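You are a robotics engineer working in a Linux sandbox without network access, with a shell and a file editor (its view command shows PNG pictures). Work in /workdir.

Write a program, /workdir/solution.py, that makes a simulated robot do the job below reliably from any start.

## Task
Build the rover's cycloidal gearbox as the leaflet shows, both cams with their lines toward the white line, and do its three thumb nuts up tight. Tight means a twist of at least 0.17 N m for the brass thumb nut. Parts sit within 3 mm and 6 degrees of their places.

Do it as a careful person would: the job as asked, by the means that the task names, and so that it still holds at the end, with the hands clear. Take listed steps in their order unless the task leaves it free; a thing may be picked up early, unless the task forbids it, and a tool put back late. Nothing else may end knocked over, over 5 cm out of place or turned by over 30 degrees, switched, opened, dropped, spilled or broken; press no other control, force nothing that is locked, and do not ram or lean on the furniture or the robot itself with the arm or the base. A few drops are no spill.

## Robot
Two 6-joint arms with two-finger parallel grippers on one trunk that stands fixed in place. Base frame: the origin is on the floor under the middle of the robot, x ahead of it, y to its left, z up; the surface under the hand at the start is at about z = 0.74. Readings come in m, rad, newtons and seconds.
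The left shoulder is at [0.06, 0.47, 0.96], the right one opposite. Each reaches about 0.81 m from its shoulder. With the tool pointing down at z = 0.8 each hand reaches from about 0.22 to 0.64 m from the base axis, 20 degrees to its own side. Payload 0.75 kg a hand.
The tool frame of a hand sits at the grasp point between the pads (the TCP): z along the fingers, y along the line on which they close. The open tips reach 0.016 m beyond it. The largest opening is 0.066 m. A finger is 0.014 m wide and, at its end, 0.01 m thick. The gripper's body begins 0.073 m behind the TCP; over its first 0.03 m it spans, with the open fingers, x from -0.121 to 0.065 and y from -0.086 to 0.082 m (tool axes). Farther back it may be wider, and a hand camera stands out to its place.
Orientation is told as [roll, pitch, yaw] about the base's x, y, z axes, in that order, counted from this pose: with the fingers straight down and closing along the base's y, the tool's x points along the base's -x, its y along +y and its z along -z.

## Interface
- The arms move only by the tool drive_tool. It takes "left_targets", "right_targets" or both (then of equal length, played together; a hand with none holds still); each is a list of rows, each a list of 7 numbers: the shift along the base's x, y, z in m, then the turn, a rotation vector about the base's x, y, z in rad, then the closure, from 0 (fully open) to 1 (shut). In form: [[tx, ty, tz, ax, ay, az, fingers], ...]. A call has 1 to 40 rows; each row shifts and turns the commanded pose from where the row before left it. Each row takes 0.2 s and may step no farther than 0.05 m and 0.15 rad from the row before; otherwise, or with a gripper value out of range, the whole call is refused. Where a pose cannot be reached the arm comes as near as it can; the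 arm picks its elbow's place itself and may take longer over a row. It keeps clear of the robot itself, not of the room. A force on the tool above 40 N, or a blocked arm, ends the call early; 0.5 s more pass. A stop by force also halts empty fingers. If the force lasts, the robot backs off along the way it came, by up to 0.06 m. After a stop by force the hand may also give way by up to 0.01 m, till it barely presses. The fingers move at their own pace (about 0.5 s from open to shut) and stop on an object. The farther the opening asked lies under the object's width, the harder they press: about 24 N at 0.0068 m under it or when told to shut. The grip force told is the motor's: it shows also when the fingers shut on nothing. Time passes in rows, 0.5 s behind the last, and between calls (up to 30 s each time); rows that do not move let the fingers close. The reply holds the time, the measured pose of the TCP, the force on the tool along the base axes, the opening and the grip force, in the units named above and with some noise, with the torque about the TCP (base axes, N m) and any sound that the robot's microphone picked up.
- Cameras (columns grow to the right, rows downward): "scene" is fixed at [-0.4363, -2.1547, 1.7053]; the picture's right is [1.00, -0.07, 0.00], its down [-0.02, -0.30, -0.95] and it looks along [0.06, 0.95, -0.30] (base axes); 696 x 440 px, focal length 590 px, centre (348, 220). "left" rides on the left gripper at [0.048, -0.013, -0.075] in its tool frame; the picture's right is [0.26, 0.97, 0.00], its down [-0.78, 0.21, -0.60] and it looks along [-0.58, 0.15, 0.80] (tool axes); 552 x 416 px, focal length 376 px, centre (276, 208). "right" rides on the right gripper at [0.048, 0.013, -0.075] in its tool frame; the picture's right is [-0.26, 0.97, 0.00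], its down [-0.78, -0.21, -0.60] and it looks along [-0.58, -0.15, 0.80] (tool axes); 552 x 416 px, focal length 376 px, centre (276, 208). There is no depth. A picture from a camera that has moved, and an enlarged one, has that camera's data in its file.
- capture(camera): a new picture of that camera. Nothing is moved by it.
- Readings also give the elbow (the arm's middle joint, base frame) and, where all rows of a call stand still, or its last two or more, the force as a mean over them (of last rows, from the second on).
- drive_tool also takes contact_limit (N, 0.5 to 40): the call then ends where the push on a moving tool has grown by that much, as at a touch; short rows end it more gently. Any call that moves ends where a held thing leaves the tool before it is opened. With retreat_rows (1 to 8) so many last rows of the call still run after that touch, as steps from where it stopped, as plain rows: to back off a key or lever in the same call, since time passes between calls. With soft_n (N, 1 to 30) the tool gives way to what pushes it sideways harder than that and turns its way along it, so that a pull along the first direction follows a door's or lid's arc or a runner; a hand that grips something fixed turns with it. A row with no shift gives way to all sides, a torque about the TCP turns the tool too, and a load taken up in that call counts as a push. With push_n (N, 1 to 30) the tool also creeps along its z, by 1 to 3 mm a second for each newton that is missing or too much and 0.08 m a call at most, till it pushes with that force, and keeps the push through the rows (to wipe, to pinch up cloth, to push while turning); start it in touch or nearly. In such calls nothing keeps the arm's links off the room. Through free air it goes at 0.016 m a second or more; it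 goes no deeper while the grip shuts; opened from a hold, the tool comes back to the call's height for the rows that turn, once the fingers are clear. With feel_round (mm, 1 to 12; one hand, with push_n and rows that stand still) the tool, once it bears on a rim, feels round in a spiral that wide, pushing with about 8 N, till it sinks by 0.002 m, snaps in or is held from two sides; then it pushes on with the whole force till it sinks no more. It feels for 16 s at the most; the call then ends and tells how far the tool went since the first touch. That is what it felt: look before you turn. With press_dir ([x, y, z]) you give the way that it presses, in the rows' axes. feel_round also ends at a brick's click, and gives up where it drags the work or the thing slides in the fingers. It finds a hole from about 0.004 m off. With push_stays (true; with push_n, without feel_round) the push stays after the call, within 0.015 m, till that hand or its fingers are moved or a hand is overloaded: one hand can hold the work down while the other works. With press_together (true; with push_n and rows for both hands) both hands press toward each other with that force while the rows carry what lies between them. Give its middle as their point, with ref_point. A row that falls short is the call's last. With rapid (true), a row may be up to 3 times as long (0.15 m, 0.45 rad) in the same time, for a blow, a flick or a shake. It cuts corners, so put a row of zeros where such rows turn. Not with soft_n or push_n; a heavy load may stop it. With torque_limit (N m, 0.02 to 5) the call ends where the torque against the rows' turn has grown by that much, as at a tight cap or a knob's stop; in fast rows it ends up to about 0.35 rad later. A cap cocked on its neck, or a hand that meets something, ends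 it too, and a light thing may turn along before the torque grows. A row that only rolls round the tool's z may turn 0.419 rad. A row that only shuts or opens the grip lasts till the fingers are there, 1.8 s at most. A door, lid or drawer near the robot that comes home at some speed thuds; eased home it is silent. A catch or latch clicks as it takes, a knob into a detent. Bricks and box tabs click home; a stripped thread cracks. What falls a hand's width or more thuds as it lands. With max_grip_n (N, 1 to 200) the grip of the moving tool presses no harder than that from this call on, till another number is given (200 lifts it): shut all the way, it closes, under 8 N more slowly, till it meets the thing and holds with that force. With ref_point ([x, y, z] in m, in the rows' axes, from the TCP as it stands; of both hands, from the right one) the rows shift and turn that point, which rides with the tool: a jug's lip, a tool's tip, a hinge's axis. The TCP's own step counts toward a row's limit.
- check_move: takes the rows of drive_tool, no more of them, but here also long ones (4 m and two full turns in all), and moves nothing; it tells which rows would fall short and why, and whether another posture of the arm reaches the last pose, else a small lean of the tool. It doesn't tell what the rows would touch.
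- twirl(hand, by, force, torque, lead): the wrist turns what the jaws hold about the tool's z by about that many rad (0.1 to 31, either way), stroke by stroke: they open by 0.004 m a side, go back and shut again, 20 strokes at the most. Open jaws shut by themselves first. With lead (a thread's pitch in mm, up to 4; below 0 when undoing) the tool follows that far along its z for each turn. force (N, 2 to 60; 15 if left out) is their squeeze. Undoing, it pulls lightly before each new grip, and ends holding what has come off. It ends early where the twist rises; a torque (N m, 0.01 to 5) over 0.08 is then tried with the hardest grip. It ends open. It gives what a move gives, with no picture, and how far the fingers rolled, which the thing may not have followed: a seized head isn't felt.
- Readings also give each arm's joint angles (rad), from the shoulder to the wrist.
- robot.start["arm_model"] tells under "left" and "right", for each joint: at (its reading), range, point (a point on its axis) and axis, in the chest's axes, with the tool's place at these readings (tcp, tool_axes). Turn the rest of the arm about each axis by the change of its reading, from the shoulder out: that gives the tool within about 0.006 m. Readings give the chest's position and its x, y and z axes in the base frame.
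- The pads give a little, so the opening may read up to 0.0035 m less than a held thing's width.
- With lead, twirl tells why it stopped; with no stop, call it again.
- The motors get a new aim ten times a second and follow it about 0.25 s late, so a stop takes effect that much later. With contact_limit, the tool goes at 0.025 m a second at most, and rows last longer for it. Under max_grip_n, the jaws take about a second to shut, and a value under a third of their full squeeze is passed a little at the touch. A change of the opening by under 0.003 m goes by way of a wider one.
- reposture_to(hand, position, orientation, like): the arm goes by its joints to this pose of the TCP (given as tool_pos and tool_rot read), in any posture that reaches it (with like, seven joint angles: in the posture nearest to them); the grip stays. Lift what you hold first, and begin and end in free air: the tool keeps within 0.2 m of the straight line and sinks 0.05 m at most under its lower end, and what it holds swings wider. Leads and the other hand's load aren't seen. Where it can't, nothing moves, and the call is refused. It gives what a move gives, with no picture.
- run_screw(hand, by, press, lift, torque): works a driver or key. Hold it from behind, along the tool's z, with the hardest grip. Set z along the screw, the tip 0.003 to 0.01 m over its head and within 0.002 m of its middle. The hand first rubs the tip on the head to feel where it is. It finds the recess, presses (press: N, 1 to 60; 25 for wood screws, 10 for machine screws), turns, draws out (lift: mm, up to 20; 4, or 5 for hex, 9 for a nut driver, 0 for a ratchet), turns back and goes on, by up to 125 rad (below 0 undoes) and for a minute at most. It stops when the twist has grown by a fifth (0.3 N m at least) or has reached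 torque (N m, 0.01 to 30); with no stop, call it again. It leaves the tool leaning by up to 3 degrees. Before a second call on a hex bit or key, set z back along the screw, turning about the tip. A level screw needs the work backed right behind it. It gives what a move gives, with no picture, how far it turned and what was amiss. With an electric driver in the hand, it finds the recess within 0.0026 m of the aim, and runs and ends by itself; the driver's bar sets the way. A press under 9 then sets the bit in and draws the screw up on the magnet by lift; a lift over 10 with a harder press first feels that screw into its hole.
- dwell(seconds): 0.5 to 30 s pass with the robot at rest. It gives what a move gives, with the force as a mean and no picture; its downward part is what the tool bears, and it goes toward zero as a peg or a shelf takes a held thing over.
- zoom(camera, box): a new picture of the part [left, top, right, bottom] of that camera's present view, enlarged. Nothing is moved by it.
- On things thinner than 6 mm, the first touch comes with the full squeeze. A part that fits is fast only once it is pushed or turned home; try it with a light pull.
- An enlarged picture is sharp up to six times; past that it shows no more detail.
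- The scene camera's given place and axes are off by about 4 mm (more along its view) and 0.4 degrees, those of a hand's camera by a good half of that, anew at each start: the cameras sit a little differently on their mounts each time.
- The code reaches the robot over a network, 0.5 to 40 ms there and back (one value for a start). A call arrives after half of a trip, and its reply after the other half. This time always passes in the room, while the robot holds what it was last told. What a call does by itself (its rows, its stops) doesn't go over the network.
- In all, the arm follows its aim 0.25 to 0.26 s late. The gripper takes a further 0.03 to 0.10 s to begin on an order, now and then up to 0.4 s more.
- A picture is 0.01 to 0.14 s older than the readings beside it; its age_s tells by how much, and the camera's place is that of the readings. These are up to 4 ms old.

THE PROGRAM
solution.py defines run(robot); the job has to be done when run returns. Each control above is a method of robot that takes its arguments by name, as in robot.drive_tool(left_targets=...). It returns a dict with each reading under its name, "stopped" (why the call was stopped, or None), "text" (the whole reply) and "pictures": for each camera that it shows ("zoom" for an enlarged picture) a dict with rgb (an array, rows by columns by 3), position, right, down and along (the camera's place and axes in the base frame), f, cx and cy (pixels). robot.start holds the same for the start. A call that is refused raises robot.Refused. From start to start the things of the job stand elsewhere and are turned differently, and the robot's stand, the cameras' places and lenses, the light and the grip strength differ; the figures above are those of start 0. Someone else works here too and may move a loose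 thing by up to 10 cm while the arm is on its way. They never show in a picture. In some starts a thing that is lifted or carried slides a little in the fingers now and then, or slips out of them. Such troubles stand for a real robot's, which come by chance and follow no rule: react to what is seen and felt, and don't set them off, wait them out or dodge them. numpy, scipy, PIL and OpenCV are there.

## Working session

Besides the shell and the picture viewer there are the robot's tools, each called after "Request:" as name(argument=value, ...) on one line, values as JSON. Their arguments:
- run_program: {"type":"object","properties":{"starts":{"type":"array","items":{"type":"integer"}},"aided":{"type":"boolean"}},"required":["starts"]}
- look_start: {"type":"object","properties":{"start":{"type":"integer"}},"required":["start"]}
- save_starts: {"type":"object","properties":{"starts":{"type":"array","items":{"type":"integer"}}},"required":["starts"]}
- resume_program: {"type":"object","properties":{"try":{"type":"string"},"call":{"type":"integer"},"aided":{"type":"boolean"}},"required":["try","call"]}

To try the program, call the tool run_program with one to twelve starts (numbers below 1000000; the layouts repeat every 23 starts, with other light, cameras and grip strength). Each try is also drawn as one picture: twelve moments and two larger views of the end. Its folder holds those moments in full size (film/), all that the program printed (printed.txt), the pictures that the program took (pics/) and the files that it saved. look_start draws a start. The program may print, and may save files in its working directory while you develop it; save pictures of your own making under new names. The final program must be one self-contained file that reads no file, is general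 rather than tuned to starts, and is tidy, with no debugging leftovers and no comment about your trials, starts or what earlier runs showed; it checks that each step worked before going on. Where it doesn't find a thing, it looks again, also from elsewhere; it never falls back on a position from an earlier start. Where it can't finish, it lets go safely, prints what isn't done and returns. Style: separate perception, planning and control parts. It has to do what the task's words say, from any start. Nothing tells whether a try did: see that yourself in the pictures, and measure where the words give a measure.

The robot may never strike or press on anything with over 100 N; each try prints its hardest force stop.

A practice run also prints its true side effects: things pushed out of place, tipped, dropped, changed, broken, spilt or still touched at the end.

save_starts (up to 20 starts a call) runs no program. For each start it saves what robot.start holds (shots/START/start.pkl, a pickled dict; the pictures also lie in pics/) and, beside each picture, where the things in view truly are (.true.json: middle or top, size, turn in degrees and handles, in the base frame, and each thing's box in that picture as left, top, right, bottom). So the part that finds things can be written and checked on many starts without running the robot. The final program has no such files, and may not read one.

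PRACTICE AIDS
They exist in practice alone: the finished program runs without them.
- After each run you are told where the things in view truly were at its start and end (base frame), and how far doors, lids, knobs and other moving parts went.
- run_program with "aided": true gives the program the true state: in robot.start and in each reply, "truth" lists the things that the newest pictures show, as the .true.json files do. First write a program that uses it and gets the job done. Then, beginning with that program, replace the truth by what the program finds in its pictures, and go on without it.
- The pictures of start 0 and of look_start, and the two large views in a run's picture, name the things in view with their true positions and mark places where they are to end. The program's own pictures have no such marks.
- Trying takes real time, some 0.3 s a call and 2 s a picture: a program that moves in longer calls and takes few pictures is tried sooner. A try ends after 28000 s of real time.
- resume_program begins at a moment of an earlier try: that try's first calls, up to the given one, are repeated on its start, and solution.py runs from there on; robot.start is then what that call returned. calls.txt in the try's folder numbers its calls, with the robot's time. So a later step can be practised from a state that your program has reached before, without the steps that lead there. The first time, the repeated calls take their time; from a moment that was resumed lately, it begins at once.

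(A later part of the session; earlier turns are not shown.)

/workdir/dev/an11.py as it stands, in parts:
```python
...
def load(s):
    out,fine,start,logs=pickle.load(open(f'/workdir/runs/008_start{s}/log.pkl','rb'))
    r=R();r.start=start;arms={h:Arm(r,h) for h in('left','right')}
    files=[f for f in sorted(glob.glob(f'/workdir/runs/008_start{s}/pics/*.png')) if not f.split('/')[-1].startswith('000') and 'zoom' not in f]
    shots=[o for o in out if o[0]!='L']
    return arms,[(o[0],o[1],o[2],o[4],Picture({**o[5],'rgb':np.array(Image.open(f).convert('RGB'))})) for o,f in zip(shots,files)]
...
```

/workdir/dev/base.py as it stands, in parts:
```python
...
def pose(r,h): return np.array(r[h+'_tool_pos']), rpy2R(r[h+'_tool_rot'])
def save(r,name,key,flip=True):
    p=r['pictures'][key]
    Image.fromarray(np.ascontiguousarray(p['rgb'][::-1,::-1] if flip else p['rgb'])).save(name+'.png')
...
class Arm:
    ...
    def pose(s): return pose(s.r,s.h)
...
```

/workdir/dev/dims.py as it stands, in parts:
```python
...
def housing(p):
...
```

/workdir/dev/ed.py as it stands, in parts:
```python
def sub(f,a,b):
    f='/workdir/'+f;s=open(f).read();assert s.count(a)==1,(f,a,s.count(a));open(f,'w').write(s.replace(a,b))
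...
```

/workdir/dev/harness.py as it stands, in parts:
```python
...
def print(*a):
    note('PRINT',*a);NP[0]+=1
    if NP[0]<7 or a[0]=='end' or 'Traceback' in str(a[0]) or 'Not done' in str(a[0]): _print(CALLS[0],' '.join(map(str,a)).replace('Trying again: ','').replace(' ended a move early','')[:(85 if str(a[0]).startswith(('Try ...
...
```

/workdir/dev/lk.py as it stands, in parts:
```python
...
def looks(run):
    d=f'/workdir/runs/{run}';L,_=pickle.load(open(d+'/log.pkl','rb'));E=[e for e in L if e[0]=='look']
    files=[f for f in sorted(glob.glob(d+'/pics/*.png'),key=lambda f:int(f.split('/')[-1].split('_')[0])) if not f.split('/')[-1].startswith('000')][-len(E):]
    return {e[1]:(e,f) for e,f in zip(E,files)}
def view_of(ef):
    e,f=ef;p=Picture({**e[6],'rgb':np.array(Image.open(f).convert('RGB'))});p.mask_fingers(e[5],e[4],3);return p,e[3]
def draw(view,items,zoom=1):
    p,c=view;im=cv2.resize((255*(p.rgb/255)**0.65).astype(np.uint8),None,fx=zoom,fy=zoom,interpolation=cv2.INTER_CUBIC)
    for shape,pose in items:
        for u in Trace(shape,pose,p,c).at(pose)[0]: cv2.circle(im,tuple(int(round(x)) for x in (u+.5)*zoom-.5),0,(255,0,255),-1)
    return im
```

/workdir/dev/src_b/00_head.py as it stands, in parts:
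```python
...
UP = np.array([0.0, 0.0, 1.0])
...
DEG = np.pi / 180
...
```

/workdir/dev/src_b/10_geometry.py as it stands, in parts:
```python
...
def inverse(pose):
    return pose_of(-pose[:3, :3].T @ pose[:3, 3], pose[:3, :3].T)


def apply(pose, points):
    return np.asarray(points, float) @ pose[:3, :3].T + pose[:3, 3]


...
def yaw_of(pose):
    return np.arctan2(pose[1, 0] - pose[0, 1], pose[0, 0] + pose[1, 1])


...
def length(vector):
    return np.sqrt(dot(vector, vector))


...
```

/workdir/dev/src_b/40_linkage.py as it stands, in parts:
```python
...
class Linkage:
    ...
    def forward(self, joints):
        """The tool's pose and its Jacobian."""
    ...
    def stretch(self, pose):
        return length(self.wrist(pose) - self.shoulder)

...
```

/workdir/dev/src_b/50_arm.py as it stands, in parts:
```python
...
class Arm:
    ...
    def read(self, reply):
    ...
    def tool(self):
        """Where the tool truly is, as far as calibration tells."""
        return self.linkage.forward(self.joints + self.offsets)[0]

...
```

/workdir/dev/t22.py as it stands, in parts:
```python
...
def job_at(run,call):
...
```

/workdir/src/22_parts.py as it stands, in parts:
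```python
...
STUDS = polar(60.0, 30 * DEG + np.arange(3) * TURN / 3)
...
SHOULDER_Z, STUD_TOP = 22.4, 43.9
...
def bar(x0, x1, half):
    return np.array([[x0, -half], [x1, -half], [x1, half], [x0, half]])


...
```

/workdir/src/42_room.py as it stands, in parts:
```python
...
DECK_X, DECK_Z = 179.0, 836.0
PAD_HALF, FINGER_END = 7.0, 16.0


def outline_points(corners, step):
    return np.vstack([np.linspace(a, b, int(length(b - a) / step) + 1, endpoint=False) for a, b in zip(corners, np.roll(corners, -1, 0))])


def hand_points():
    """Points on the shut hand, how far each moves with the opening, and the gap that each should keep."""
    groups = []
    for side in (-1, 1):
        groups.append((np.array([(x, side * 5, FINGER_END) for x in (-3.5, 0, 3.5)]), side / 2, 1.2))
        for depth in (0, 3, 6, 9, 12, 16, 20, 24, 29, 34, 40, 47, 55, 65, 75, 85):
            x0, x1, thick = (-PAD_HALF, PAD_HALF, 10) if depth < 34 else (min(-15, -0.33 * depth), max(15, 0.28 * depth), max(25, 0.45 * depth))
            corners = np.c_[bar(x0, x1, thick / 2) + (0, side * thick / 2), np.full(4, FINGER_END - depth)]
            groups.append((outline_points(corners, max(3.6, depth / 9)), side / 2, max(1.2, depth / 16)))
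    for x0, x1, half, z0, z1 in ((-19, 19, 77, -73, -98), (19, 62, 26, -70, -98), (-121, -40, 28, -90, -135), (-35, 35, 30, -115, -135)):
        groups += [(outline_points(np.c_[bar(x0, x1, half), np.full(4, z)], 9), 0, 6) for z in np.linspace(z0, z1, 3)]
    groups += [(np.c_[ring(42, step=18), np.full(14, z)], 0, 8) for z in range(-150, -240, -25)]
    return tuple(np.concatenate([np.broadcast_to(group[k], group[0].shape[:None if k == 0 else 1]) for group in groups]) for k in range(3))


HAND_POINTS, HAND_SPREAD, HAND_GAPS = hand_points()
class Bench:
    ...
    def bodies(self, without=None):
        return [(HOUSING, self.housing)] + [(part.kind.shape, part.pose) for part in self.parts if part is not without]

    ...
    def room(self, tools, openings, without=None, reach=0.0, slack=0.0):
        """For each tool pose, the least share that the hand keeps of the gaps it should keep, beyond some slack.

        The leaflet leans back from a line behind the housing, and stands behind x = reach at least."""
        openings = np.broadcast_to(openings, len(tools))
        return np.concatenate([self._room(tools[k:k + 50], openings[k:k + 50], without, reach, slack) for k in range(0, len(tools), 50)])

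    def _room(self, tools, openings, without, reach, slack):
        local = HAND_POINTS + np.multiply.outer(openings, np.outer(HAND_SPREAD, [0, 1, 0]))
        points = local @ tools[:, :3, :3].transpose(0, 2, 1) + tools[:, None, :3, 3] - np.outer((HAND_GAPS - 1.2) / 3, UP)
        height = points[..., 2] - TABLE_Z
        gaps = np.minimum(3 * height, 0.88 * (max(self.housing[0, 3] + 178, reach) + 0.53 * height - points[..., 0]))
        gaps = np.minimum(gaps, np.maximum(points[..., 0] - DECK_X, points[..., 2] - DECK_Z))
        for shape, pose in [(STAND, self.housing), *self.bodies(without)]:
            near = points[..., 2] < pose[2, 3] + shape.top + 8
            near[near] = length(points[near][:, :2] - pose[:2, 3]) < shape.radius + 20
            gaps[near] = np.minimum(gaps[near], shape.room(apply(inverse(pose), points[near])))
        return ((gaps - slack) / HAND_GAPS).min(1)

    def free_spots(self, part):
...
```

```bash
cd /workdir; cat src/00_head.py src/10_geometry.py src/22_parts.py src/24_kinds.py
```

```text
"""Builds the cycloidal gearbox with two soft-jointed arms and their hand cameras.

Lengths are in mm and angles in rad, except at the robot's interface. A pose is a 4 x 4 matrix.
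The file has five parts: geometry, shapes, perception, planning and control.
"""
import itertools
from dataclasses import dataclass

import cv2
import numpy as np
from scipy import ndimage

cv2.setNumThreads(1)

TABLE_Z = 740.0
UP = np.array([0.0, 0.0, 1.0])
TURN = 2 * np.pi
DEG = np.pi / 180


class Trouble(Exception):
    """A step did not work out; its text says what was seen or felt."""


class Stopped(Trouble):
    """The robot ended a move early."""


# ======================================================================================
# Geometry
# ======================================================================================

def rot(vector):
    return cv2.Rodrigues(np.asarray(vector, float))[0]


def rotvec(matrix):
    return cv2.Rodrigues(np.ascontiguousarray(matrix[:3, :3]))[0].ravel()


def pose_of(position=(0, 0, 0), matrix=None, yaw=0.0):
    pose = np.eye(4)
    pose[:3, :3] = rot(UP * yaw) if matrix is None else matrix
    pose[:3, 3] = position
    return pose


def inverse(pose):
    return pose_of(-pose[:3, :3].T @ pose[:3, 3], pose[:3, :3].T)


def apply(pose, points):
    return np.asarray(points, float) @ pose[:3, :3].T + pose[:3, 3]


def nudged(pose, step):
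    """The pose shifted by step[:3] and turned about its own origin by step[3:], in the outer axes."""
    return pose_of(pose[:3, 3] + step[:3], rot(step[3:]) @ pose[:3, :3])


def shifted(pose, shift):
    return pose_of(pose[:3, 3] + shift, pose[:3, :3])


def difference(pose, start):
    """The step that nudges start into pose."""
    return np.r_[pose[:3, 3] - start[:3, 3], rotvec(pose[:3, :3] @ start[:3, :3].T)]


def yaw_of(pose):
    return np.arctan2(pose[1, 0] - pose[0, 1], pose[0, 0] + pose[1, 1])


def lean_of(pose):
    return np.arccos(np.clip(pose[2, 2], -1, 1))


def wrap(angle, period=TURN):
    return (angle + period / 2) % period - period / 2


def polar(radius, angle):
    return np.stack([radius * np.cos(angle), radius * np.sin(angle)], -1)


def length(vector):
    return np.sqrt(dot(vector, vector))


def dot(a, b):
    return np.einsum("...i,...i", a, b)


PLATE_Z = TABLE_Z + 56.0
ECCENTRIC = 2.5
LAYER = 8.0
PINS = polar(38.0, np.arange(7) * TURN / 7)
STUDS = polar(60.0, 30 * DEG + np.arange(3) * TURN / 3)
DRIVE_HOLES = polar(20.0, np.arange(6) * TURN / 6)
SHOULDER_Z, STUD_TOP = 22.4, 43.9
TIP_X, TIP_Z = 3.6, 15.6


def d_outline(radius, flat, x=0.0):
    outline = ring(radius, step=0.5)
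    return np.c_[np.minimum(outline[:, 0], flat) + x, outline[:, 1]]


def bar(x0, x1, half):
    return np.array([[x0, -half], [x1, -half], [x1, half], [x0, half]])


def housing_shape():
    """The plate with its shaft, pins and studs. The origin is the shaft's foot; x runs along the white line."""
    shape = Shape(70, 0.25)
    shape.solid(shape.r < 68.6, -7.4, 0)
    shape.circle(68.95, -0.6)
    shape.circle(68.95, -7.4, weight=0.6)
    shape.polygon(bar(5.9, 28.0, 1.05), 0.1, weight=2)
    for at in PINS:
        shape.solid(np.hypot(shape.x - at[0], shape.y - at[1]) < 2.8, 0, 20.6)
        shape.barrel(3, 0, 19.8, at)
        shape.circle(3, 0, at, 0.7)
        shape.circle(3, 19.9, at)
    for at in STUDS:
        distance = np.hypot(shape.x - at[0], shape.y - at[1])
        shape.solid(distance < 5.8, 0, SHOULDER_Z - 0.4)
        shape.solid(distance < 2.75, 0, STUD_TOP - 0.4)
        shape.barrel(6, 0, SHOULDER_Z - 0.5, at)
        shape.circle(6, 0, at, 0.7)
        shape.circle(6, SHOULDER_Z - 0.5, at)
        shape.barrel(2.92, SHOULDER_Z, STUD_TOP - 1, at)
        shape.circle(2.05, STUD_TOP, at, 0.6)
    shaft = d_outline(4, 2.55)
    shape.solid(shape.within(shaft), 0, 15.2)
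    shape.curve(shaft, 0, 0.7)
    shape.curve(shaft, 15.15)
    shape.barrel(4, 0, 15, weight=0.5)
    return shape


def stand_shape():
    """The foot and the motor under the housing's plate, in the housing's frame."""
    shape = Shape(130, 1.0)
    shape.solid((abs(shape.x) < 85.5) & (abs(shape.y) < 80.5), -56, -51)
    shape.solid(np.hypot(abs(shape.x) - 74, abs(shape.y) - 69) < 6, -56, -47)
    shape.solid((shape.x > 0) & (shape.x < 113.5) & (abs(shape.y - 30) < 19.5), -48, -10)
    shape.solid((shape.x > 0) & (shape.x < 119.5) & (abs(shape.y - 30) < 8), -37, -21)
    return shape


def cam_shape(hole_x, line_from):
    shape, hole = Shape(8.7, 0.1), d_outline(4.3, 2.82, hole_x)
    shape.solid((shape.r < 8.5) & ~ndimage.binary_dilation(shape.within(hole), iterations=3), 0, LAYER)
    shape.circle(8.6, LAYER, step=0.5)
    shape.circle(8.6, 0, step=0.5)
    shape.barrel(8.6, 0, LAYER)
    shape.curve(hole, LAYER)
    shape.polygon(bar(line_from, 8.15, 0.8), LAYER + 0.1, step=0.5)
    return shape


def bearing_shape():
    shape = Shape(12.7, 0.1)
    shape.solid((shape.r < 12.45) & (shape.r > 9.0), 0.8, LAYER - 0.85)
    shape.solid((shape.r < 11.7) & (shape.r > 9.8), 0, LAYER)
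    for radius, z, weight in ((12.55, 7.15, 0.6), (12.55, 0.7, 0.6), (10.0, 8, 1), (11.45, 8, 1), (8.87, 7.2, 0.6), (8.87, 0.8, 0.6)):
        shape.circle(radius, z, weight=weight, step=0.6)
    shape.barrel(12.55, 0.8, 7.2)
    return shape


def disc_shape(valley):
    """A six-lobed cycloid with a valley at this angle; the drive holes begin on x."""
    t = np.linspace(0, TURN, 264, endpoint=False)
    path, normal = 38 * np.exp(1j * t) - ECCENTRIC * np.exp(7j * t), 38 * np.exp(1j * t) - 7 * ECCENTRIC * np.exp(7j * t)
    rim = (path - 8.4 * normal / abs(normal)) * np.exp(1j * valley)
    shape, outline = Shape(32.2, 0.15), np.c_[rim.real, rim.imag]
    body = shape.within(outline) & (shape.r > 13.0)
    for z in (0, LAYER):
        shape.curve(outline, z)
        shape.circle(12.85, z)
        for at in DRIVE_HOLES:
            shape.circle(5.4, z, at, 1 if z else 0.5)
            body &= np.hypot(shape.x - at[0], shape.y - at[1]) > 5.55
    shape.solid(body, 0, LAYER)
    return shape


def roller_shape():
    shape = Shape(8.1, 0.1)
    shape.solid((shape.r < 7.9) & (shape.r > 3.4), 1.4, 20.5)
    shape.solid((shape.r < 6.4) & (shape.r > 4.4), 0, 22)
    for radius, z, weight in ((8, 20.5, 1), (8, 1.4, 1), (6.5, 22, 0.6), (4.3, 22, 0.6), (3.3, 21, 1.3)):
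        shape.circle(radius, z, weight=weight, step=0.5)
    shape.barrel(8, 1.5, 20.5)
    return shape


def hub_shape():
    shape, hexagon = Shape(25.7, 0.15), polar(10.9, np.arange(6) * TURN / 6)
    shape.solid(shape.r < 25.35, 14.9, 18.7)
    shape.solid(shape.r < 12.7, 14.9, 28.7)
    shape.solid(shape.within(hexagon), 14.9, 45.6)
    for radius, z, weight in ((25.5, 14.9, 1), (25.5, 18.75, 1), (24.85, 19.4, 0.5), (12.85, 19.4, 0.6), (12.85, 28.7, 0.7)):
        shape.circle(radius, z, weight=weight)
    shape.barrel(12.85, 19.4, 28.7)
    shape.polygon(hexagon * 0.955, 46, 2)
    for corner in hexagon:
        shape.line((*corner, 31), (*corner, 45))
    for at in DRIVE_HOLES:
        shape.solid(np.hypot(shape.x - at[0], shape.y - at[1]) < 2.35, 0.3, 15)
        shape.barrel(2.5, 1.5, 15, at, 1.5)
    return shape


def cover_shape():
    """Two rings and three arms; the first arm lies along x."""
    shape = Shape(69.2, 0.25)
    body = (shape.r < 46.9) & (shape.r > 34.3) | (shape.r < 23.4)
    for angle in np.arange(3) * TURN / 3:
        turn = rot(UP * angle)[:2, :2]
        u, v = (turn[0, k] * shape.x + turn[1, k] * shape.y for k in (0, 1))
        body = (body | (np.hypot(u - np.clip(u, 0, 60), v) < 8.8)) & (np.hypot(u - 60, v) > 3.7)
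        for z in (0, LAYER):
            shape.circle(3.5, z, turn @ [60, 0], 1.5 if z else 0.5)
            shape.curve((polar(9, np.linspace(-1.5, 1.5, 34)) + [60, 0]) @ turn.T, z, keep=slice(1, -1))
            for side, (start, end) in itertools.product((-9, 9), ((23, 32), (47.5, 59))):
                shape.line((*turn @ [start, side], z), (*turn @ [end, side], z))
            for radius, gap in ((47.15, 0.21), (34.05, 0.29), (23.6, 0.42)):
                shape.curve(polar(radius, angle + np.linspace(gap, TURN / 3 - gap, int(radius * 2))), z, keep=slice(1, -1))
    shape.circle(14.6, 0)
    shape.circle(14.6, LAYER)
    shape.solid(body & (shape.r > 14.85), 0, LAYER)
    return shape


def nut_shape():
    """A knurled head on a narrow collar."""
    shape = Shape(12.5, 0.1)
    shape.solid((shape.r < 11.8) & (shape.r > 3.45), 6, 15)
    shape.solid((shape.r < 11.2) & (shape.r > 3.45), 5, 16)
    shape.solid((shape.r < 6.35) & (shape.r > 3.45), 0, 16)
    for radius, z, weight in ((11.4, 16, 0.8), (3.3, 16, 3.5), (12.1, 15, 0.05), (12.1, 5.8, 0.2), (11.5, 5, 0.5), (6.5, 0, 0.8), (3.3, 0, 3.5)):
        shape.circle(radius, z, weight=weight, step=0.5)
    shape.barrel(12.2, 6.5, 15, weight=0.5)
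    shape.barrel(6.5, 0, 5)
    return shape


def finger_corners(opening, side, depth):
    """The corners of one wedge-shaped finger in the tool frame, from its tip back by depth."""
    return np.array([[x, side * (opening / 2 + y), TIP_Z - d] for d in (0, depth)
                     for x in (TIP_X - 5 - 0.348 * d, TIP_X + 5 + 0.198 * d) for y in (0.05 + 0.094 * d, 1.7 + 0.442 * d)])


def finger_outline(opening, eye):
    """The edges of both fingers' ends that stand against the background."""
    shape = Shape(1)
    shape.solid(shape.r < 0.3, -0.1, 0.1)
    for side in (-1, 1):
        corners = finger_corners(opening, side, 22)
        rays = corners - eye
        hull = cv2.convexHull((rays[:, :2] / rays[:, 2:]).astype(np.float32), returnPoints=False).ravel()
        for a, b in zip(hull, np.roll(hull, -1)):
            if min(a, b) < 4:
                shape.line(corners[a], corners[b], 2 if max(a, b) < 4 else 1)
    return shape


def plate_outline():
    shape = Shape(1)
    shape.solid(shape.r < 0.3, -0.1, 0.1)
    shape.circle(68.95, -0.6)
    return shape


HOUSING, STAND, PLATE = housing_shape(), stand_shape(), plate_outline()


@dataclass(eq=False)
class Kind:
    """A kind of part. It looks the same when turned by period (0 if round).

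    Each way in which it can rest after a fall counts as a kind too; rests lists them all, the upright one first."""
    name: str
    count: int
    shape: Shape
    period: float
    face: float         # the height of the face that it is found by
    rings: tuple        # the radii of that face's round edges
    tint: tuple         # that face's log red over green, blue over green and green, all over the table's
    tint_spread: tuple

    def __post_init__(self):
        flat = ndimage.binary_erosion(abs(self.shape.high - self.face) < 0.8, iterations=int(0.6 / self.shape.cell))
        spots = np.c_[self.shape.x[flat], self.shape.y[flat], self.shape.high[flat]]
        self.face_points = spots[np.linspace(0, len(spots) - 1, 150).astype(int)]
        self.upright, self.rests, self.frame = self, [self], np.eye(4)

    def add_rest(self, lean, middle, period):
        """Adds the next way to rest, in which the part leans farther than in those before."""
        shape = Tipped(self.shape, middle, lean)
        rest = Kind(f"fallen {self.name}", self.count, shape, period, shape.top, (), self.tint, self.tint_spread)
        rest.upright, rest.rests, rest.frame = self, self.rests, shape.frame
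        rest.face_points = apply(shape.frame, 0.88 * self.shape.points[::4] + 0.12 * UP * middle)
        self.rests.append(rest)
        return rest


GOLD_CAM = Kind("gold cam", 1, cam_shape(-ECCENTRIC, 0.7), TURN, 8, (8.6,), (0.24, -0.6, -0.35), (0.2, 0.42, 0.75))
RED_CAM = Kind("red cam", 1, cam_shape(ECCENTRIC, 5.8), TURN, 8, (8.6,), (1.25, 0.06, -1.3), (0.7, 0.25, 0.8))
BEARING = Kind("ball bearing", 2, bearing_shape(), 0, 8, (8.9, 12.4), (0.04, -0.04, -0.42), (0.14, 0.14, 0.6))
ORANGE_DISC = Kind("orange disc", 1, disc_shape(0.0), TURN / 6, 8, (12.85, 31), (0.52, -1.0, -0.25), (0.33, 0.6, 0.45))
BLUE_DISC = Kind("blue disc", 1, disc_shape(TURN / 12), TURN / 6, 8, (12.85, 31), (-0.52, 0.52, -0.43), (0.35, 0.3, 0.45))
ROLLER = Kind("roller", 7, roller_shape(), 0, 22, (3.4, 7.7), (0, 0, 0.35), (0.1, 0.1, 0.27))
HUB = Kind("output hub", 1, hub_shape(), TURN / 6, 18.7, (25.3,), (0.01, 0.01, -0.05), (0.12, 0.13, 0.7))
COVER = Kind("cover", 1, cover_shape(), TURN / 3, 8, (14.6, 23.6, 34, 47.1), (-0.78, -0.24, -0.07), (0.48, 0.22, 0.45))
NUT = Kind("thumb nut", 3, nut_shape(), 0, 16, (3.3, 11.5), (0.26, -0.72, -0.15), (0.22, 0.42, 0.7))
ASKEW_NUT, LYING_NUT, FLIPPED_NUT = (NUT.add_rest(lean * DEG, 10.5, period) for lean, period in ((46, TURN), (90, TURN), (180, 0)))
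LYING_ROLLER = ROLLER.add_rest(90 * DEG, 11, TURN / 2)
KINDS = (GOLD_CAM, RED_CAM, BEARING, ORANGE_DISC, BLUE_DISC, ROLLER, HUB, COVER, NUT)


@dataclass(eq=False)
class Seat:
    """Where a part belongs in the housing's frame.

    Coming down, it meets what it fits on at the height mouth. The last stretch, thread, has to be screwed."""
    kind: Kind
    pose: np.ndarray
    mouth: float
    thread: float


@dataclass(eq=False)
class Part:
    kind: Kind
    pose: np.ndarray
    score: float = 0.0
    seat: Seat = None
    staged: bool = False    # whether it has been set down once already for a better grip
    turned: float = 0.0     # how far the fingers have turned it on its thread
```

```bash
cd /workdir; ls runs | tail -20; sed -n 1,400p runs/041_start24/notes.txt | cut -c1-150 | head -90; ls runs/041_start24 runs/041_start24/pics | head -50
```

```text
038_start9
039_start0
039_start2
039_start24
039_start27
039_start28
039_start3
039_start33
039_start6
039_start7
039_start9
040_start0
040_start1
040_start4
040_start5
040_start7
040_start8
041_start0
041_start24
041_start28
3  opening 20.00 20.40 0.00
5  opening 66.00 66.20 0.10
8  cal right 0.84
10  cal right 0.86
12  cal right 0.82
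15  cal right 0.86
17  cal right 0.88
19  cal right 0.80
21  cal right 0.83
25  cal right 0.82
28  cal right 0.85
31  cal right 0.83
52  opening 20.00 20.40 0.10
54  opening 66.00 65.50 0.00
57  cal left 0.88
59  cal left 0.85
61  cal left 0.82
63  cal left 0.85
66  cal left 0.84
68  cal left 0.83
70  cal left 0.84
74  cal left 0.85
77  cal left 0.87
80  cal left 0.89
99 STOCK cov(553,-392)0.99 blu(490,-219)0.99 thu(613,37)0.97 thu(369,-53)0.97 red(402,182)0.98 gol(551,-142)0.96 thu(423,278)0.90 out(515,233)0.89 rol
99 PRINT 18 parts [500.81  -4.71]
99 STATE
99 MOVE thumb nut left tilt 39 cost 4.76 w 24.40 stage [613.  37.] t=229
101  locate thumb nut 0.93 474 [-0.19  1.48 -0.03] -5.8 
104  locate thumb nut 0.91 463 [-0.35  0.32  0.02] -1.9 
105  inch [ 7.84 -2.1  22.91] [-1.97 -0.41  0.34]
106  inch [5.74 3.47 4.37] [-0.02  0.93  0.99]
107  locate thumb nut 0.92 465 [ 0.12 -0.2  -0.02] -0.4 
108  inch [ 9.05  1.01 21.89] [-1.11 -0.93  0.27]
109  inch [5.86 4.72 3.95] [0.29 0.54 0.56]
110  locate thumb nut 0.90 468 [-0.32  0.67 -0.06] 8.1 
111  inch [ 9.89  2.3  21.61] [-1.52 -1.17  0.81]
112  inch [7.31 7.19 3.05] [-0.52  0.12  1.45]
113  locate thumb nut 0.92 471 [ 0.23 -0.25 -0.12] 14.9 
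114  inch [ 9.33  5.38 19.38] [-1.32 -0.94  0.89]
115  inch [8.08 7.56 2.68] [-0.73 -0.01  1.42]
116  locate thumb nut 0.92 462 [ 0.37 -0.55  0.17] -4.8 
117  inch [ 9.42  6.13 19.19] [-1.08 -1.23  0.48]
119  inch [7.81 8.37 2.38] [-0.24 -0.11  1.09]
120  locate thumb nut 0.93 461 [-0.21  0.41 -0.19] -12.7 
121  inch [ 9.05  5.45 18.59] [-0.79 -0.77  0.04]
122  inch [6.33 9.06 1.43] [0.2  0.62 1.08]
122 PRINT Trying again: the fingers do not get down beside the thumb nut.
123 MOVE cover right tilt 12 cost 0.86 w 18.00 seat [ 554. -392.] t=121
126  locate cover 0.98 1091 [-1.14  4.11 -0.08] 0.4 
129  locate cover 0.96 702 [-0.44 -0.45 -0.01] -0.1 
130  inch [0.47 0.64 1.18] [-0.01 -0.05  0.2 ]
131  opening 0.00 17.20 29.10
132  held 0.99 452 [0.34 0.11 0.12] [-0.17 -0.24 -0.35]
134  held 0.98 452 [ 0.17  0.06 -0.08] [-0.02  0.02 -0.08]
134  housing [-0.17  0.09 -0.04] [-0.13 -0.06  0.01]
135  inch [-0.2  -0.34 -4.64] [ 0.22  0.13 -0.08]
136  sink [-0.08 -0.25  1.44]
138  opening 20.50 20.00 0.10
140  housing [ 0.05  0.17 -0.04] [-0.13 -0.15  0.04]
140  INSPECT cover 0.96 483 [-0.46  0.14  0.2 ] [0.1  0.25 0.2 ]
140 STATE 15
140 MOVE thumb nut right tilt 18 cost 0.90 w 24.40 seat [370. -53.] t=302
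143  locate roller 0.88 340 [-1.25  1.3  -0.01] -0.3 
143  locate thumb nut 0.91 475 [-2.65  1.48 -0.  ] -2.9 
145  locate thumb nut 0.94 462 [-0.53 -0.08  0.02] -10.8 
146  inch [-0.23  1.23  0.27] [0.26 0.57 0.02]
147  opening 0.00 23.30 28.60
148  held 0.97 319 [-0.49 -0.   -0.32] [-0.01  0.04  0.  ]
150  held 0.99 320 [-0.01  0.02  0.07] [-0.12 -0.06  0.04]
150  housing [-0.5  -0.16 -0.17] [ 0.05  0.07 -0.05]
152  inch [-0.3  -0.07 -1.65] [ 0.09  0.72 -0.15]
152  sink [-0.3  -0.07  0.78]
153  opening 26.90 26.40 0.00
155  housing [-0.46 -0.17 -0.14] [ 0.02  0.08 -0.03]
155  INSPECT thumb nut 0.96 472 [-0.14  0.11  6.79] [-0.18  0.44  2.83]
155  YAW -101.00 0.84
155 MOVE turning right tilt 36 span 127
158  op 0.08 -0.07 [ 1. -0. -1.] 0.10
159  housing [ 0.03 -0.47 -0.26] [-0.02  0.07  0.04]
159  INSPECT thumb nut 0.97 477 [0.24 0.03 6.24] [ 0.37  0.27 -7.02]
159  YAW -101.00 0.84
160  opening 0.00 23.80 28.50
161  tw 0.14 -0.12 [ 0.  1. -0.] 2.13
163  opening 34.00 34.50 0.20
163  stroke 2.13 [0.14] 0.00
164  op 0.16 -0.13 [-1.  1. -0.] 0.10
165  housing [ 0.22 -0.45  0.1 ] [ 0.05  0.08 -0.02]
165  INSPECT thumb nut 0.96 478 [ 0.03 -0.13  5.9 ] [0.51 0.23 2.69]
165  YAW 140.00 0.84
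runs/041_start24:
calls.txt
film
film.png
log.pkl
notes.txt
pics
printed.txt
solution.py

runs/041_start24/pics:
000_left.json
000_left.png
000_right.json
000_right.png
000_scene.json
000_scene.png
004_right.json
004_right.png
007_right.json
007_right.png
009_right.json
009_right.png
012_right.json
012_right.png
015_right.json
015_right.png
018_right.json
018_right.png
021_right.json
021_right.png
024_right.json
024_right.png
027_right.json
027_right.png
032_right.json
032_right.png
036_right.json
036_right.png
040_right.json
040_right.png
042_right.json
042_right.png
045_right.json
045_right.png
048_right.json
048_right.png
051_right.json
051_right.png
055_right.json
```

```bash
cd /workdir; cat dev/pk.py dev/ns.py dev/sl.py dev/t22.py dev/t9.py dev/x12.py dev/ed.py dev/build.py dev/lk.py
```

```text
import sys,glob
for d in sorted(glob.glob(f'/workdir/runs/{sys.argv[1]}_start*'),key=lambda d:int(d.split('start')[1])):
    out=[];cur=None
    for l in open(d+'/notes.txt'):
        w=l.replace('[',' ').replace(']',' ').split()
        if len(w)<2 or not w[0].isdigit(): continue
        if w[1]=='MOVE':
            cur=[('~' if 'stage' in l else '')+(w[2][:2] if w[2] not in('turning',) else 'T'),0];out.append(cur)
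        elif cur and w[1] in('held','op'): cur[1]+=1
        elif cur and w[1]=='PRINT' and 'end' != w[2]: cur[0]+='!'
    print(d.split('start')[1],' '.join('%s%d'%(k,n-(k[0]!='T')) for k,n in out)[:330])
import sys,glob,re
for d in sorted(glob.glob(f'/workdir/runs/{sys.argv[1]}_start*'),key=lambda d:int(d.split('start')[1])):
    G=[]
    for l in open(d+'/notes.txt'):
        w=l.replace('[',' ').replace(']',' ').split()
        if len(w)<2: continue
        if w[1]=='MOVE' and w[2]=='turning': G.append(dict(h=w[3][0]+w[5]+':'+w[7],op=[],tw=[],z=[],t=0,p=''))
        elif w[1]=='MOVE' and G: G.append(None)
        elif G and G[-1]:
            g=G[-1]
            if w[1]=='op': g['op'].append(float(w[2]))
            if w[1]=='tw': g['tw'].append(float(w[2]))
            if w[1]=='INSPECT': g['z'].append(float(w[8]))
            if w[1]=='stroke': g['t']=float(w[-1])
            if w[1]=='PRINT' and w[2]!='end': g['p']+=' '.join(w[4:])[-40:]
    for g in G:
        if g and g['op']:
            f=sorted(g['op'])[len(g['op'])//2]
            print(d.split('start')[1],g['h'],'n%d t%.1f z%s f%d'%(len(g['op']),g['t'],','.join('%.1f'%z for z in g['z'][:1]+g['z'][-2:]),f*100),' '.join('%d'%round((t-f)*100) for t in g['tw'][-14:]),g['p'])
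import sys,glob,collections,numpy as np
N=collections.Counter();S=collections.defaultdict(list)
for r in sys.argv[1:]:
  for d in sorted(glob.glob(f'/workdir/runs/{r}_start*')):
    k=None
    for l in open(d+'/notes.txt'):
        w=l.replace('[',' ').replace(']',' ').split()
        if len(w)<2: continue
        if w[1]=='MOVE': k=w[2] if w[2] not in('turning','reseat') else None;n=0
        elif k and w[1]=='held':
            n+=1
            if n==1: N[k]+=1
            v=np.array(w[4:10],float)
            if n==2 and (np.linalg.norm(v[:3])>1.5 or np.linalg.norm(v[3:])>3): S[k].append('%s/%s:%.0f,%.0f,%.0f°'%(r[1:],d.split('start')[1],v[0],v[2],v[4]))
        elif k and 'left the tool' in l: S[k].append('%s/%s:OUT'%(r[1:],d.split('start')[1]))
for k in N: print(k,N[k],' '.join(S[k]))
from lk import *
import sys
def job_at(run,call):
    L,st=pickle.load(open(f'/workdir/runs/{run}/log.pkl','rb'));S=pickle.loads(st[min(st)])
    class R: start=S['start']
    job=Job(R());e=[e for e in L if e[0]=='look' and e[1]<=call][-1]
    for h,d in zip(job.hands,S['hands']): vars(h).update(d)
    job.bench.housing=e[9];job.bench.parts=[Part(KN[n],p,seat=(min([s for s in SEATS if s.kind.name==n],key=lambda s:length(apply(e[9],s.pose[:3,3])-p[:3,3])) if sd else None)) for n,p,sd in e[10]]
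    h=job.hands[e[2]=='right'];h.read([x for x in L if x[0]=='call' and x[1]<=call and 'time_s' in x[4]][-1][4]);job.hand=h
    if e[7]:
        h.held=e[8];T=(e[3]@inverse(e[4]))@e[8];h.part=min([p for p in job.bench.parts if p.kind.name==e[7]],key=lambda p:length(p.pose[:3,3]-T[:3,3]));h.grip=min(GRIPS[h.part.kind],key=lambda g:abs(g.width-h.opening-1)+g.cost*0.01)
    return job,h
from t25 import *
import time
for s in map(int,sys.argv[1:]):
    job=job_of(LAY[s]);b=job.bench;H=b.housing;pl=job.planner;t0=time.time();txt=''
    for seat in SEATS:
        txt+=' '+seat.kind.name[:2]
        for k in range(5):
            try: m=pl.next_move(seat)
            except Trouble as e: txt+='!!';m=None;break
            tilt=np.arcsin(m.grip.pose[2,0])/DEG
            if m.cost>3 or m.places: txt+='%s%s%s%d/%.0f'%('>' if k else ':',m.part.kind.name[:3].upper() if m.part.kind is not seat.kind else '',m.arm.side[0],round(-tilt),m.cost)
            m.arm.part,m.arm.grip,m.arm.held=m.part,m.grip,inverse(m.grip.pose);m.arm.tip=lambda:m.grip.tip;assert pl.still_good(m)
            m.part.pose=pl.placing(m.arm,pl.release_places(seat) if m.places is None else m.places);m.part.staged=True
            if m.places is None: break
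        p=m.part if m else b.loose(seat.kind)[0];p.pose=H@seat.pose;p.seat=seat
        if seat.thread:
            a,f,sp=pl.turning(p);txt+='[%s%d:%d]'%(a.side[0],round(np.arccos(-f[2,2])/DEG),round(sp/DEG))
    print(s,np.round(H[:2,3],-1),'%.0fs'%(time.time()-t0),txt,flush=True)

def true_yaw(hand,nut):
    T=[t for t in LOG[-1][4].get('truth',[]) if 'nut' in t['name']] if LOG[-1][0]=='call' else [t for t in LOG[-2][4].get('truth',[]) if 'nut' in t['name']]
    T=[t for t in T if length(np.array(t['centre'][:2])*1000-nut.pose[:2,3])<20]
    return (T[0]['yaw'],T[0]['centre'][2]) if T else (np.nan,np.nan)
def _insp(o,h,part,view):
    if part.kind is NUT: note(' YAW',*map(float,true_yaw(h,part)))
traced(Hand,'inspect',_insp)
def probe(job,nut):
    hand,first,span=job.planner.turning(nut);job.use(hand);first=pose_of(yaw=-span/2+0.2)@first
    foot=apply(job.bench.housing,nut.seat.pose[:3,3]);hand.go(pose_of(foot+UP*22)@first,NUT_OPENING);hand.slide(pose_of(foot)@first,6,0)
    m=hand.inspect(nut,hand.look());foot=nut.pose[:3,3]-m[:3];hand.straddle(pose_of(foot)@first)
    for sense,n in((1,9),(-1,16)):
        hand.pinch(nut,24.4);f=shifted(hand.tool(),-foot);out=[]
        for i in range(1,n+1):
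            t=hand.swing(foot,f,[sense*0.05*i],0);hand.robot.capture(camera=hand.side);out.append('%d/%.0f'%(t*100,true_yaw(hand,nut)[0]))
        note('PROBE',sense,'tilt %d'%(np.arccos(-first[2,2])/DEG),'F %.0f'%hand.reply[hand.side+'_finger_force'],' '.join(out));hand.set_opening(NUT_OPENING)
    hand.rise(22)
_fill=Job.fill
def fill(job,seat):
    _fill(job,seat)
    if seat.thread:
        try: probe(job,job.bench.part_at(seat))
        except Trouble as t: print('probe',t);job.recover()
Job.fill=fill
def sub(f,a,b):
    f='/workdir/'+f;s=open(f).read();assert s.count(a)==1,(f,a,s.count(a));open(f,'w').write(s.replace(a,b))
def cut(f,a,b,new):
    f='/workdir/'+f;s=open(f).read();assert s.count(a)==1,(f,a,s.count(a));i=s.index(a);j=s.index(b,i) if b else len(s);open(f,'w').write(s[:i]+new+s[j:])
import glob,sys
src=''.join(open(f).read() for f in sorted(glob.glob('/workdir/src/*.py')))
for extra in sys.argv[1:]: src+='\n'+open(extra).read()
open('/workdir/solution.py','w').write(src.rstrip()+'\n')
compile(src,'solution.py','exec');print(len(src.splitlines()),'lines')
from lib import *
for _k in KINDS:
    for _r in _k.rests[1:]: _r.name='fallen%d_%s'%(round(_r.shape.lean/DEG),_k.name[-6:].strip())
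KN={r.name:r for k in KINDS for r in k.rests}
def looks(run):
    d=f'/workdir/runs/{run}';L,_=pickle.load(open(d+'/log.pkl','rb'));E=[e for e in L if e[0]=='look']
    files=[f for f in sorted(glob.glob(d+'/pics/*.png'),key=lambda f:int(f.split('/')[-1].split('_')[0])) if not f.split('/')[-1].startswith('000')][-len(E):]
    return {e[1]:(e,f) for e,f in zip(E,files)}
def view_of(ef):
    e,f=ef;p=Picture({**e[6],'rgb':np.array(Image.open(f).convert('RGB'))});p.mask_fingers(e[5],e[4],3);return p,e[3]
def draw(view,items,zoom=1):
    p,c=view;im=cv2.resize((255*(p.rgb/255)**0.65).astype(np.uint8),None,fx=zoom,fy=zoom,interpolation=cv2.INTER_CUBIC)
    for shape,pose in items:
        for u in Trace(shape,pose,p,c).at(pose)[0]: cv2.circle(im,tuple(int(round(x)) for x in (u+.5)*zoom-.5),0,(255,0,255),-1)
    return im
```

```bash
cd /workdir; cat > dev/t30.py <<'E'
from t22 import *
run='041_start24'
L,st=pickle.load(open(f'/workdir/runs/{run}/log.pkl','rb'))
job,h=job_at(run,104)
print('housing',job.bench.housing[:3,3],yaw_of(job.bench.housing)/DEG,'offsets',h.offsets)
for e in L:
    if e[0]=='call' and 102<=e[1]<=109 and 'time_s' in e[4]:
        h.read(e[4]);T=h.tool()
        print(e[1],e[2],'q',h.joints,'tool',T[:3,3],'tip',apply(T,UP*16),'str %.0f'%h.linkage.stretch(T),'F',e[4]['left_force'],'room %.2f'%job.bench.room(T[None],h.opening,[p for p in job.bench.parts if length(p.pose[:2,3]-(613,37))<10][0],660)[0],h.opening)
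    if e[0]=='follow' and 102<=e[1]<=109: print('   path end',e[3][-1],'got',e[4], 'diff',(e[4]-e[3][-1])*1000)
print(h.linkage.limits.T)
lk=looks(run)
ims=[draw(view_of(lk[c]),[]) for c in (101,104,107) if c in lk]
Image.fromarray(np.hstack(ims)).save('/workdir/pics/a.png')
E
cd dev; python t30.py; cat t25.py; ls ../runs/041_start24/film
```

```text
housing [500.81  -4.71 796.  ] -90.33695636930744 offsets [-0.03  0.   -0.01  0.11  0.    0.  ]
102 reposture_to q [ 0.62  1.03  0.93  0.37  0.6  -0.75] tool [600.17  53.21 794.66] tip [605.53  44.71 782.21] str 566 F [-3.3, 0.9, 0.7] room 1.95 34.6
103 drive_tool q [ 0.62  1.12  0.79  0.33  0.64 -0.69] tool [613.54  43.57 786.61] tip [619.11  35.01 774.3 ] str 580 F [3.0, -2.0, 1.7] room 1.21 34.6
   path end [ 0.59  1.13  0.79  0.45  0.64 -0.7 ] got [ 0.58  1.12  0.78  0.44  0.64 -0.69] diff [-2.33 -7.99 -9.36 -4.64  2.71  9.22]
105 drive_tool q [ 0.61  1.13  0.76  0.38  0.64 -0.72] tool [616.99  42.44 785.41] tip [622.52  33.55 773.31] str 582 F [-8.1, 9.2, 13.1] room 0.65 34.6
   path end [ 0.58  1.16  0.78  0.47  0.62 -0.72] got [ 0.58  1.14  0.76  0.48  0.64 -0.72] diff [ -7.95 -21.62 -21.11  14.98  17.28   0.77]
106 drive_tool q [ 0.61  1.14  0.75  0.32  0.67 -0.67] tool [615.08  47.54 782.29] tip [620.42  39.12 769.77] str 583 F [5.5, -1.4, 2.5] room 0.62 34.6
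   path end [ 0.59  1.14  0.76  0.42  0.67 -0.67] got [ 0.58  1.14  0.75  0.43  0.67 -0.66] diff [ -9.34  -0.48 -10.28   2.7    2.73  10.62]
108 drive_tool q [ 0.61  1.13  0.77  0.36  0.63 -0.72] tool [618.21  45.18 784.45] tip [623.85  36.47 772.27] str 582 F [-15.6, 15.0, 14.9] room 0.42 34.6
   path end [ 0.59  1.16  0.78  0.46  0.62 -0.72] got [ 0.58  1.13  0.76  0.46  0.64 -0.72] diff [-11.08 -22.3  -19.51   4.34  19.51   0.37]
109 drive_tool q [ 0.61  1.13  0.76  0.32  0.67 -0.68] tool [615.29  48.57 781.85] tip [620.65  40.18 769.32] str 582 F [2.4, 1.2, 3.0] room 0.61 34.6
   path end [ 0.59  1.14  0.76  0.43  0.67 -0.68] got [ 0.58  1.14  0.75  0.43  0.67 -0.68] diff [-10.47  -1.33  -8.78  -1.14   4.79   2.1 ]
[[-3.05 -1.82  0.03 -3.05 -1.83 -3.05]
 [ 3.05  1.22  3.11  3.05  2.2   3.05]]
from lk import *
LAY=pickle.load(open('lays.pkl','rb'))
def job_of(S):
    class R: start=S['start']
    job=Job(R())
    for h,d in zip(job.hands,S['hands']): vars(h).update(d)
    job.bench.housing=S['housing'];job.bench.parts=[Part(KN[n],**d) for n,k,d in S['parts']]
    return job
if __name__=='__main__':
    rel=[(KN[n],d['pose'][:2,3]-S['housing'][:2,3],yaw_of(d['pose'])) for S in LAY.values() for n,k,d in S['parts']]
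    rel=[r for r in rel if r[1][0]>50 and abs(r[1][1])<200];print(len(rel))
    for s in map(int,sys.argv[1:]):
        job=job_of(LAY[s]);H=job.bench.housing;out=[]
        for kind,xy,yaw in rel:
            p=Part(kind,pose_of((*(H[:2,3]+xy),740),yaw=yaw));c=[]
            if p.pose[0,3]>675: continue
            for stack in(1,0):
                n=max(k for k,x in enumerate(SEATS) if x.kind is kind)*stack
                job.bench.parts=[p]+[Part(x.kind,H@x.pose,seat=x) for x in SEATS[:n]]
                c.append(min(job.planner.costs(a,p,p.pose).min() for a in job.hands))
                if c[-1]>10:
                    try: c[-1]=job.planner.any_grip(p).cost
                    except Trouble: c[-1]=np.inf
                if c[-1]<10: break
            if c[0]>10: out.append('%s(%d,%d) %.0f/%.0f'%(kind.name[:3],*xy,*c))
        print(s,H[:2,3].round(),'; '.join(out),flush=True)
00_0s.png
01_45s.png
02_108s.png
03_159s.png
04_251s.png
05_350s.png
06_546s.png
07_749s.png
08_929s.png
09_1090s.png
10_1368s.png
11_1530s.png
```

```bash
cd /workdir; cat >> dev/t30.py <<'E'
H=job.bench.housing
for e in L:
    if e[0]=='follow' and 105<=e[1]<=121:
        for nm,q in(('goal',e[3][-1]),('got',e[4])):
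            T=h.linkage.forward(q)[0]
            S=apply(inverse(T)@H,[(*STUDS[1],43.9),(*STUDS[1],22.4)])
            print(e[1],nm,S.ravel().round(1),end='  ')
        print()
E
cd dev; python t30.py | tail -12
```

```text
 [ 3.05  1.22  3.11  3.05  2.2   3.05]]
105 goal [-13.8 -65.2 -87.4  -0.3 -65.  -70.7]  105 got [  2.9 -70.4 -73.5  17.  -70.2 -57.2]  
106 goal [ -2.7 -65.1 -75.8  10.5 -64.9 -58.9]  106 got [  0.6 -71.2 -72.8  14.  -70.9 -56. ]  
108 goal [-13.9 -64.5 -87.9  -0.4 -64.5 -71.2]  108 got [  0.9 -72.1 -73.9  14.8 -72.2 -57.5]  
109 goal [ -2.9 -64.9 -76.   10.4 -64.8 -59.1]  109 got [ -1.  -71.8 -72.9  12.3 -71.6 -56. ]  
111 goal [-14.5 -64.5 -87.5  -1.  -64.5 -70.8]  111 got [ -0.6 -73.1 -73.7  13.5 -73.2 -57.4]  
112 goal [ -4.5 -64.7 -75.8   8.9 -64.7 -59. ]  112 got [ -3.6 -73.7 -72.9  10.  -73.6 -56.3]  
114 goal [-15.1 -64.3 -87.9  -1.4 -64.4 -71.3]  114 got [ -3.5 -74.4 -73.8  10.5 -74.4 -57.5]  
115 goal [ -5.1 -64.5 -76.2   8.5 -64.5 -59.5]  115 got [ -4.  -74.7 -73.5   9.7 -74.5 -57. ]  
117 goal [-14.7 -64.3 -88.2  -1.1 -64.3 -71.6]  117 got [ -4.1 -74.8 -73.9   9.9 -75.  -57.6]  
119 goal [ -4.6 -64.5 -76.5   8.9 -64.5 -59.9]  119 got [ -4.3 -74.7 -73.6   9.3 -74.7 -57. ]  
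121 goal [-14.4 -64.6 -88.   -0.8 -64.6 -71.3]  121 got [ -4.1 -74.9 -73.9   9.7 -75.  -57.4]  
```

View /workdir/pics/a.png

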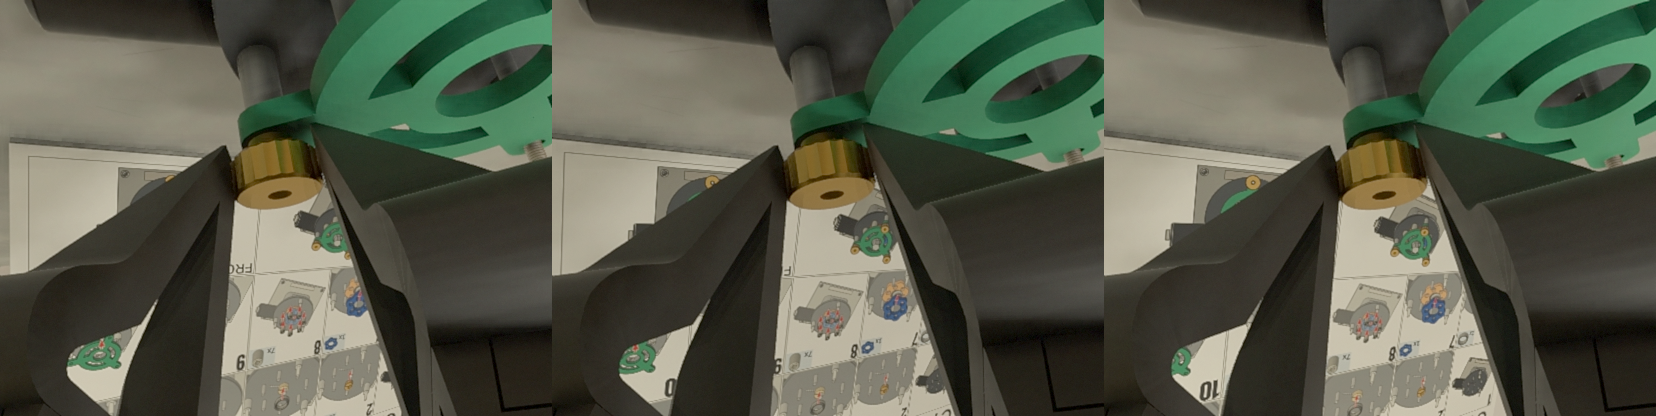

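```bash
cd /workdir; cat > dev/e1.py <<'E'
from ed import *
sub('src/42_room.py','''PAD_HALF, FINGER_END = 7.0, 16.0
''','''PAD_HALF, FINGER_END = 7.0, 16.0
# The gripper's body in the tool frame: x from, x to, half width, z from, z to.
BODY_BOXES = np.array([(-19, 19, 77, -98, -73), (19, 62, 26, -98, -70), (-121, -40, 28, -135, -90), (-35, 35, 30, -135, -115)])
BODY_GAP = 6.0
''')
sub('src/42_room.py','''    for x0, x1, half, z0, z1 in ((-19, 19, 77, -73, -98), (19, 62, 26, -70, -98), (-121, -40, 28, -90, -135), (-35, 35, 30, -115, -135)):
        groups += [(outline_points(np.c_[bar(x0, x1, half), np.full(4, z)], 9), 0, 6) for z in np.linspace(z0, z1, 3)]
''','''        groups.append((np.array([(x, side * 17.5, FINGER_END - 34) for x in range(-12, 13, 4)]), side / 2, 2.1))
    for x0, x1, half, z0, z1 in BODY_BOXES:
        groups += [(outline_points(np.c_[bar(x0, x1, half), np.full(4, z)], 9), 0, BODY_GAP) for z in np.linspace(z0, z1, 3)]
''')
sub('src/42_room.py','''        return ((gaps - slack) / HAND_GAPS).min(1)
''','''        return np.minimum(((gaps - slack) / HAND_GAPS).min(1), (self._gap_to_peaks(tools, without) - slack) / BODY_GAP)

    def _gap_to_peaks(self, tools, without):
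        """How far the gripper's body keeps from the tops of studs and parts, which could pass between its points."""
        peaks = [*apply(self.housing, np.c_[STUDS, np.full(3, STUD_TOP)]), *(pose[:3, 3] + UP * shape.top for shape, pose in self.bodies(without))]
        x, y, z = ((peaks - tools[:, None, :3, 3]) @ tools[:, :3, :3]).transpose(2, 0, 1)[..., None]
        x0, x1, half, z0, z1 = BODY_BOXES.T
        return length(np.maximum(np.stack([np.maximum(x0 - x, x - x1), abs(y) - half, np.maximum(z0 - z, z - z1)], -1), 0)).min((1, 2)) - 3
''')
sub('src/42_room.py','for shape, pose in self.bodies(without))]','for shape, pose in self.bodies(without)[1:])]')
E
cd dev; python e1.py; (time python t9.py 0 1 2 3 4 5 > /tmp/a.txt) 2>&1 & (python t9.py 6 7 8 9 10 11 > /tmp/b.txt); wait; cat /tmp/a.txt /tmp/b.txt
```

```text
real	3m25.182s
user	3m23.090s
sys	0m0.260s
0 [450. -50.] 26s  go ba or:l36/4 re ba bl ro ro ro ro ro ro ro ou co th[r0:307] th[l24:105] th:l36/4[r0:315]
1 [500.  -0.] 24s  go:THUl48/9>r-10/3 ba or:l24/6>r18/3 re ba bl ro ro ro ro:l24/3 ro ro ro ou co th[r36:127] th[l30:112] th[r12:112]
2 [400. -90.] 35s  go:l18/2 ba or:l0/4 re ba bl ro ro ro ro:l0/2 ro ro:l0/2 ro:l0/2 ou co th[r0:307] th[r0:307] th[r0:315]
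3 [ 500. -110.] 69s  go:l0/2 ba or:l12/4 re ba:l24/3 bl ro ro ro:l0/2 ro:l0/3 ro:l0/3 ro:l42/4 ro!! ou co th[r0:307] th[r36:127] th:r30/3[r0:315]
4 [450.   0.] 21s  go ba or re:r24/3 ba bl ro ro ro ro ro ro ro:l30/3 ou co th[r6:120] th[l12:150] th[l0:315]
5 [450. -10.] 26s  go ba or:l0/3 re ba bl:l24/3 ro ro ro ro ro ro ro ou co th[r12:142] th[l12:120] th[r0:315]
6 [400.   0.] 19s  go ba or re ba bl ro ro ro ro ro ro ro ou co th[r0:307] th[l0:307] th[l0:315]
7 [ 400. -100.] 46s  go:l18/2 ba or:l0/3 re ba bl ro ro ro ro:l0/2 ro ro:l0/2 ro:l0/2 ou co th[r0:307] th[r0:307] th[r0:315]
8 [450. -50.] 35s  go ba or:r-30/3 re ba bl ro ro:l0/3 ro ro:l24/3 ro ro:l0/2 ro ou co th[r0:307] th[l30:112] th[r0:315]
9 [500.  50.] 24s  go ba or re:r18/3 ba bl:r0/3 ro ro ro ro ro ro ro ou co:r0/3 th[l36:90] th[l12:135] th[l0:307]
10 [500.   0.] 24s  go ba or:l18/6>r18/4 re:r0/3 ba bl ro ro ro ro ro ro ro ou:r48/5 co th[r30:112] th:r30/4[l24:112] th[l18:135]
11 [450.  50.] 22s  go ba or re:r0/2 ba bl ro ro ro ro ro ro ro ou co th[l30:112] th[l0:307] th[l0:315]
```

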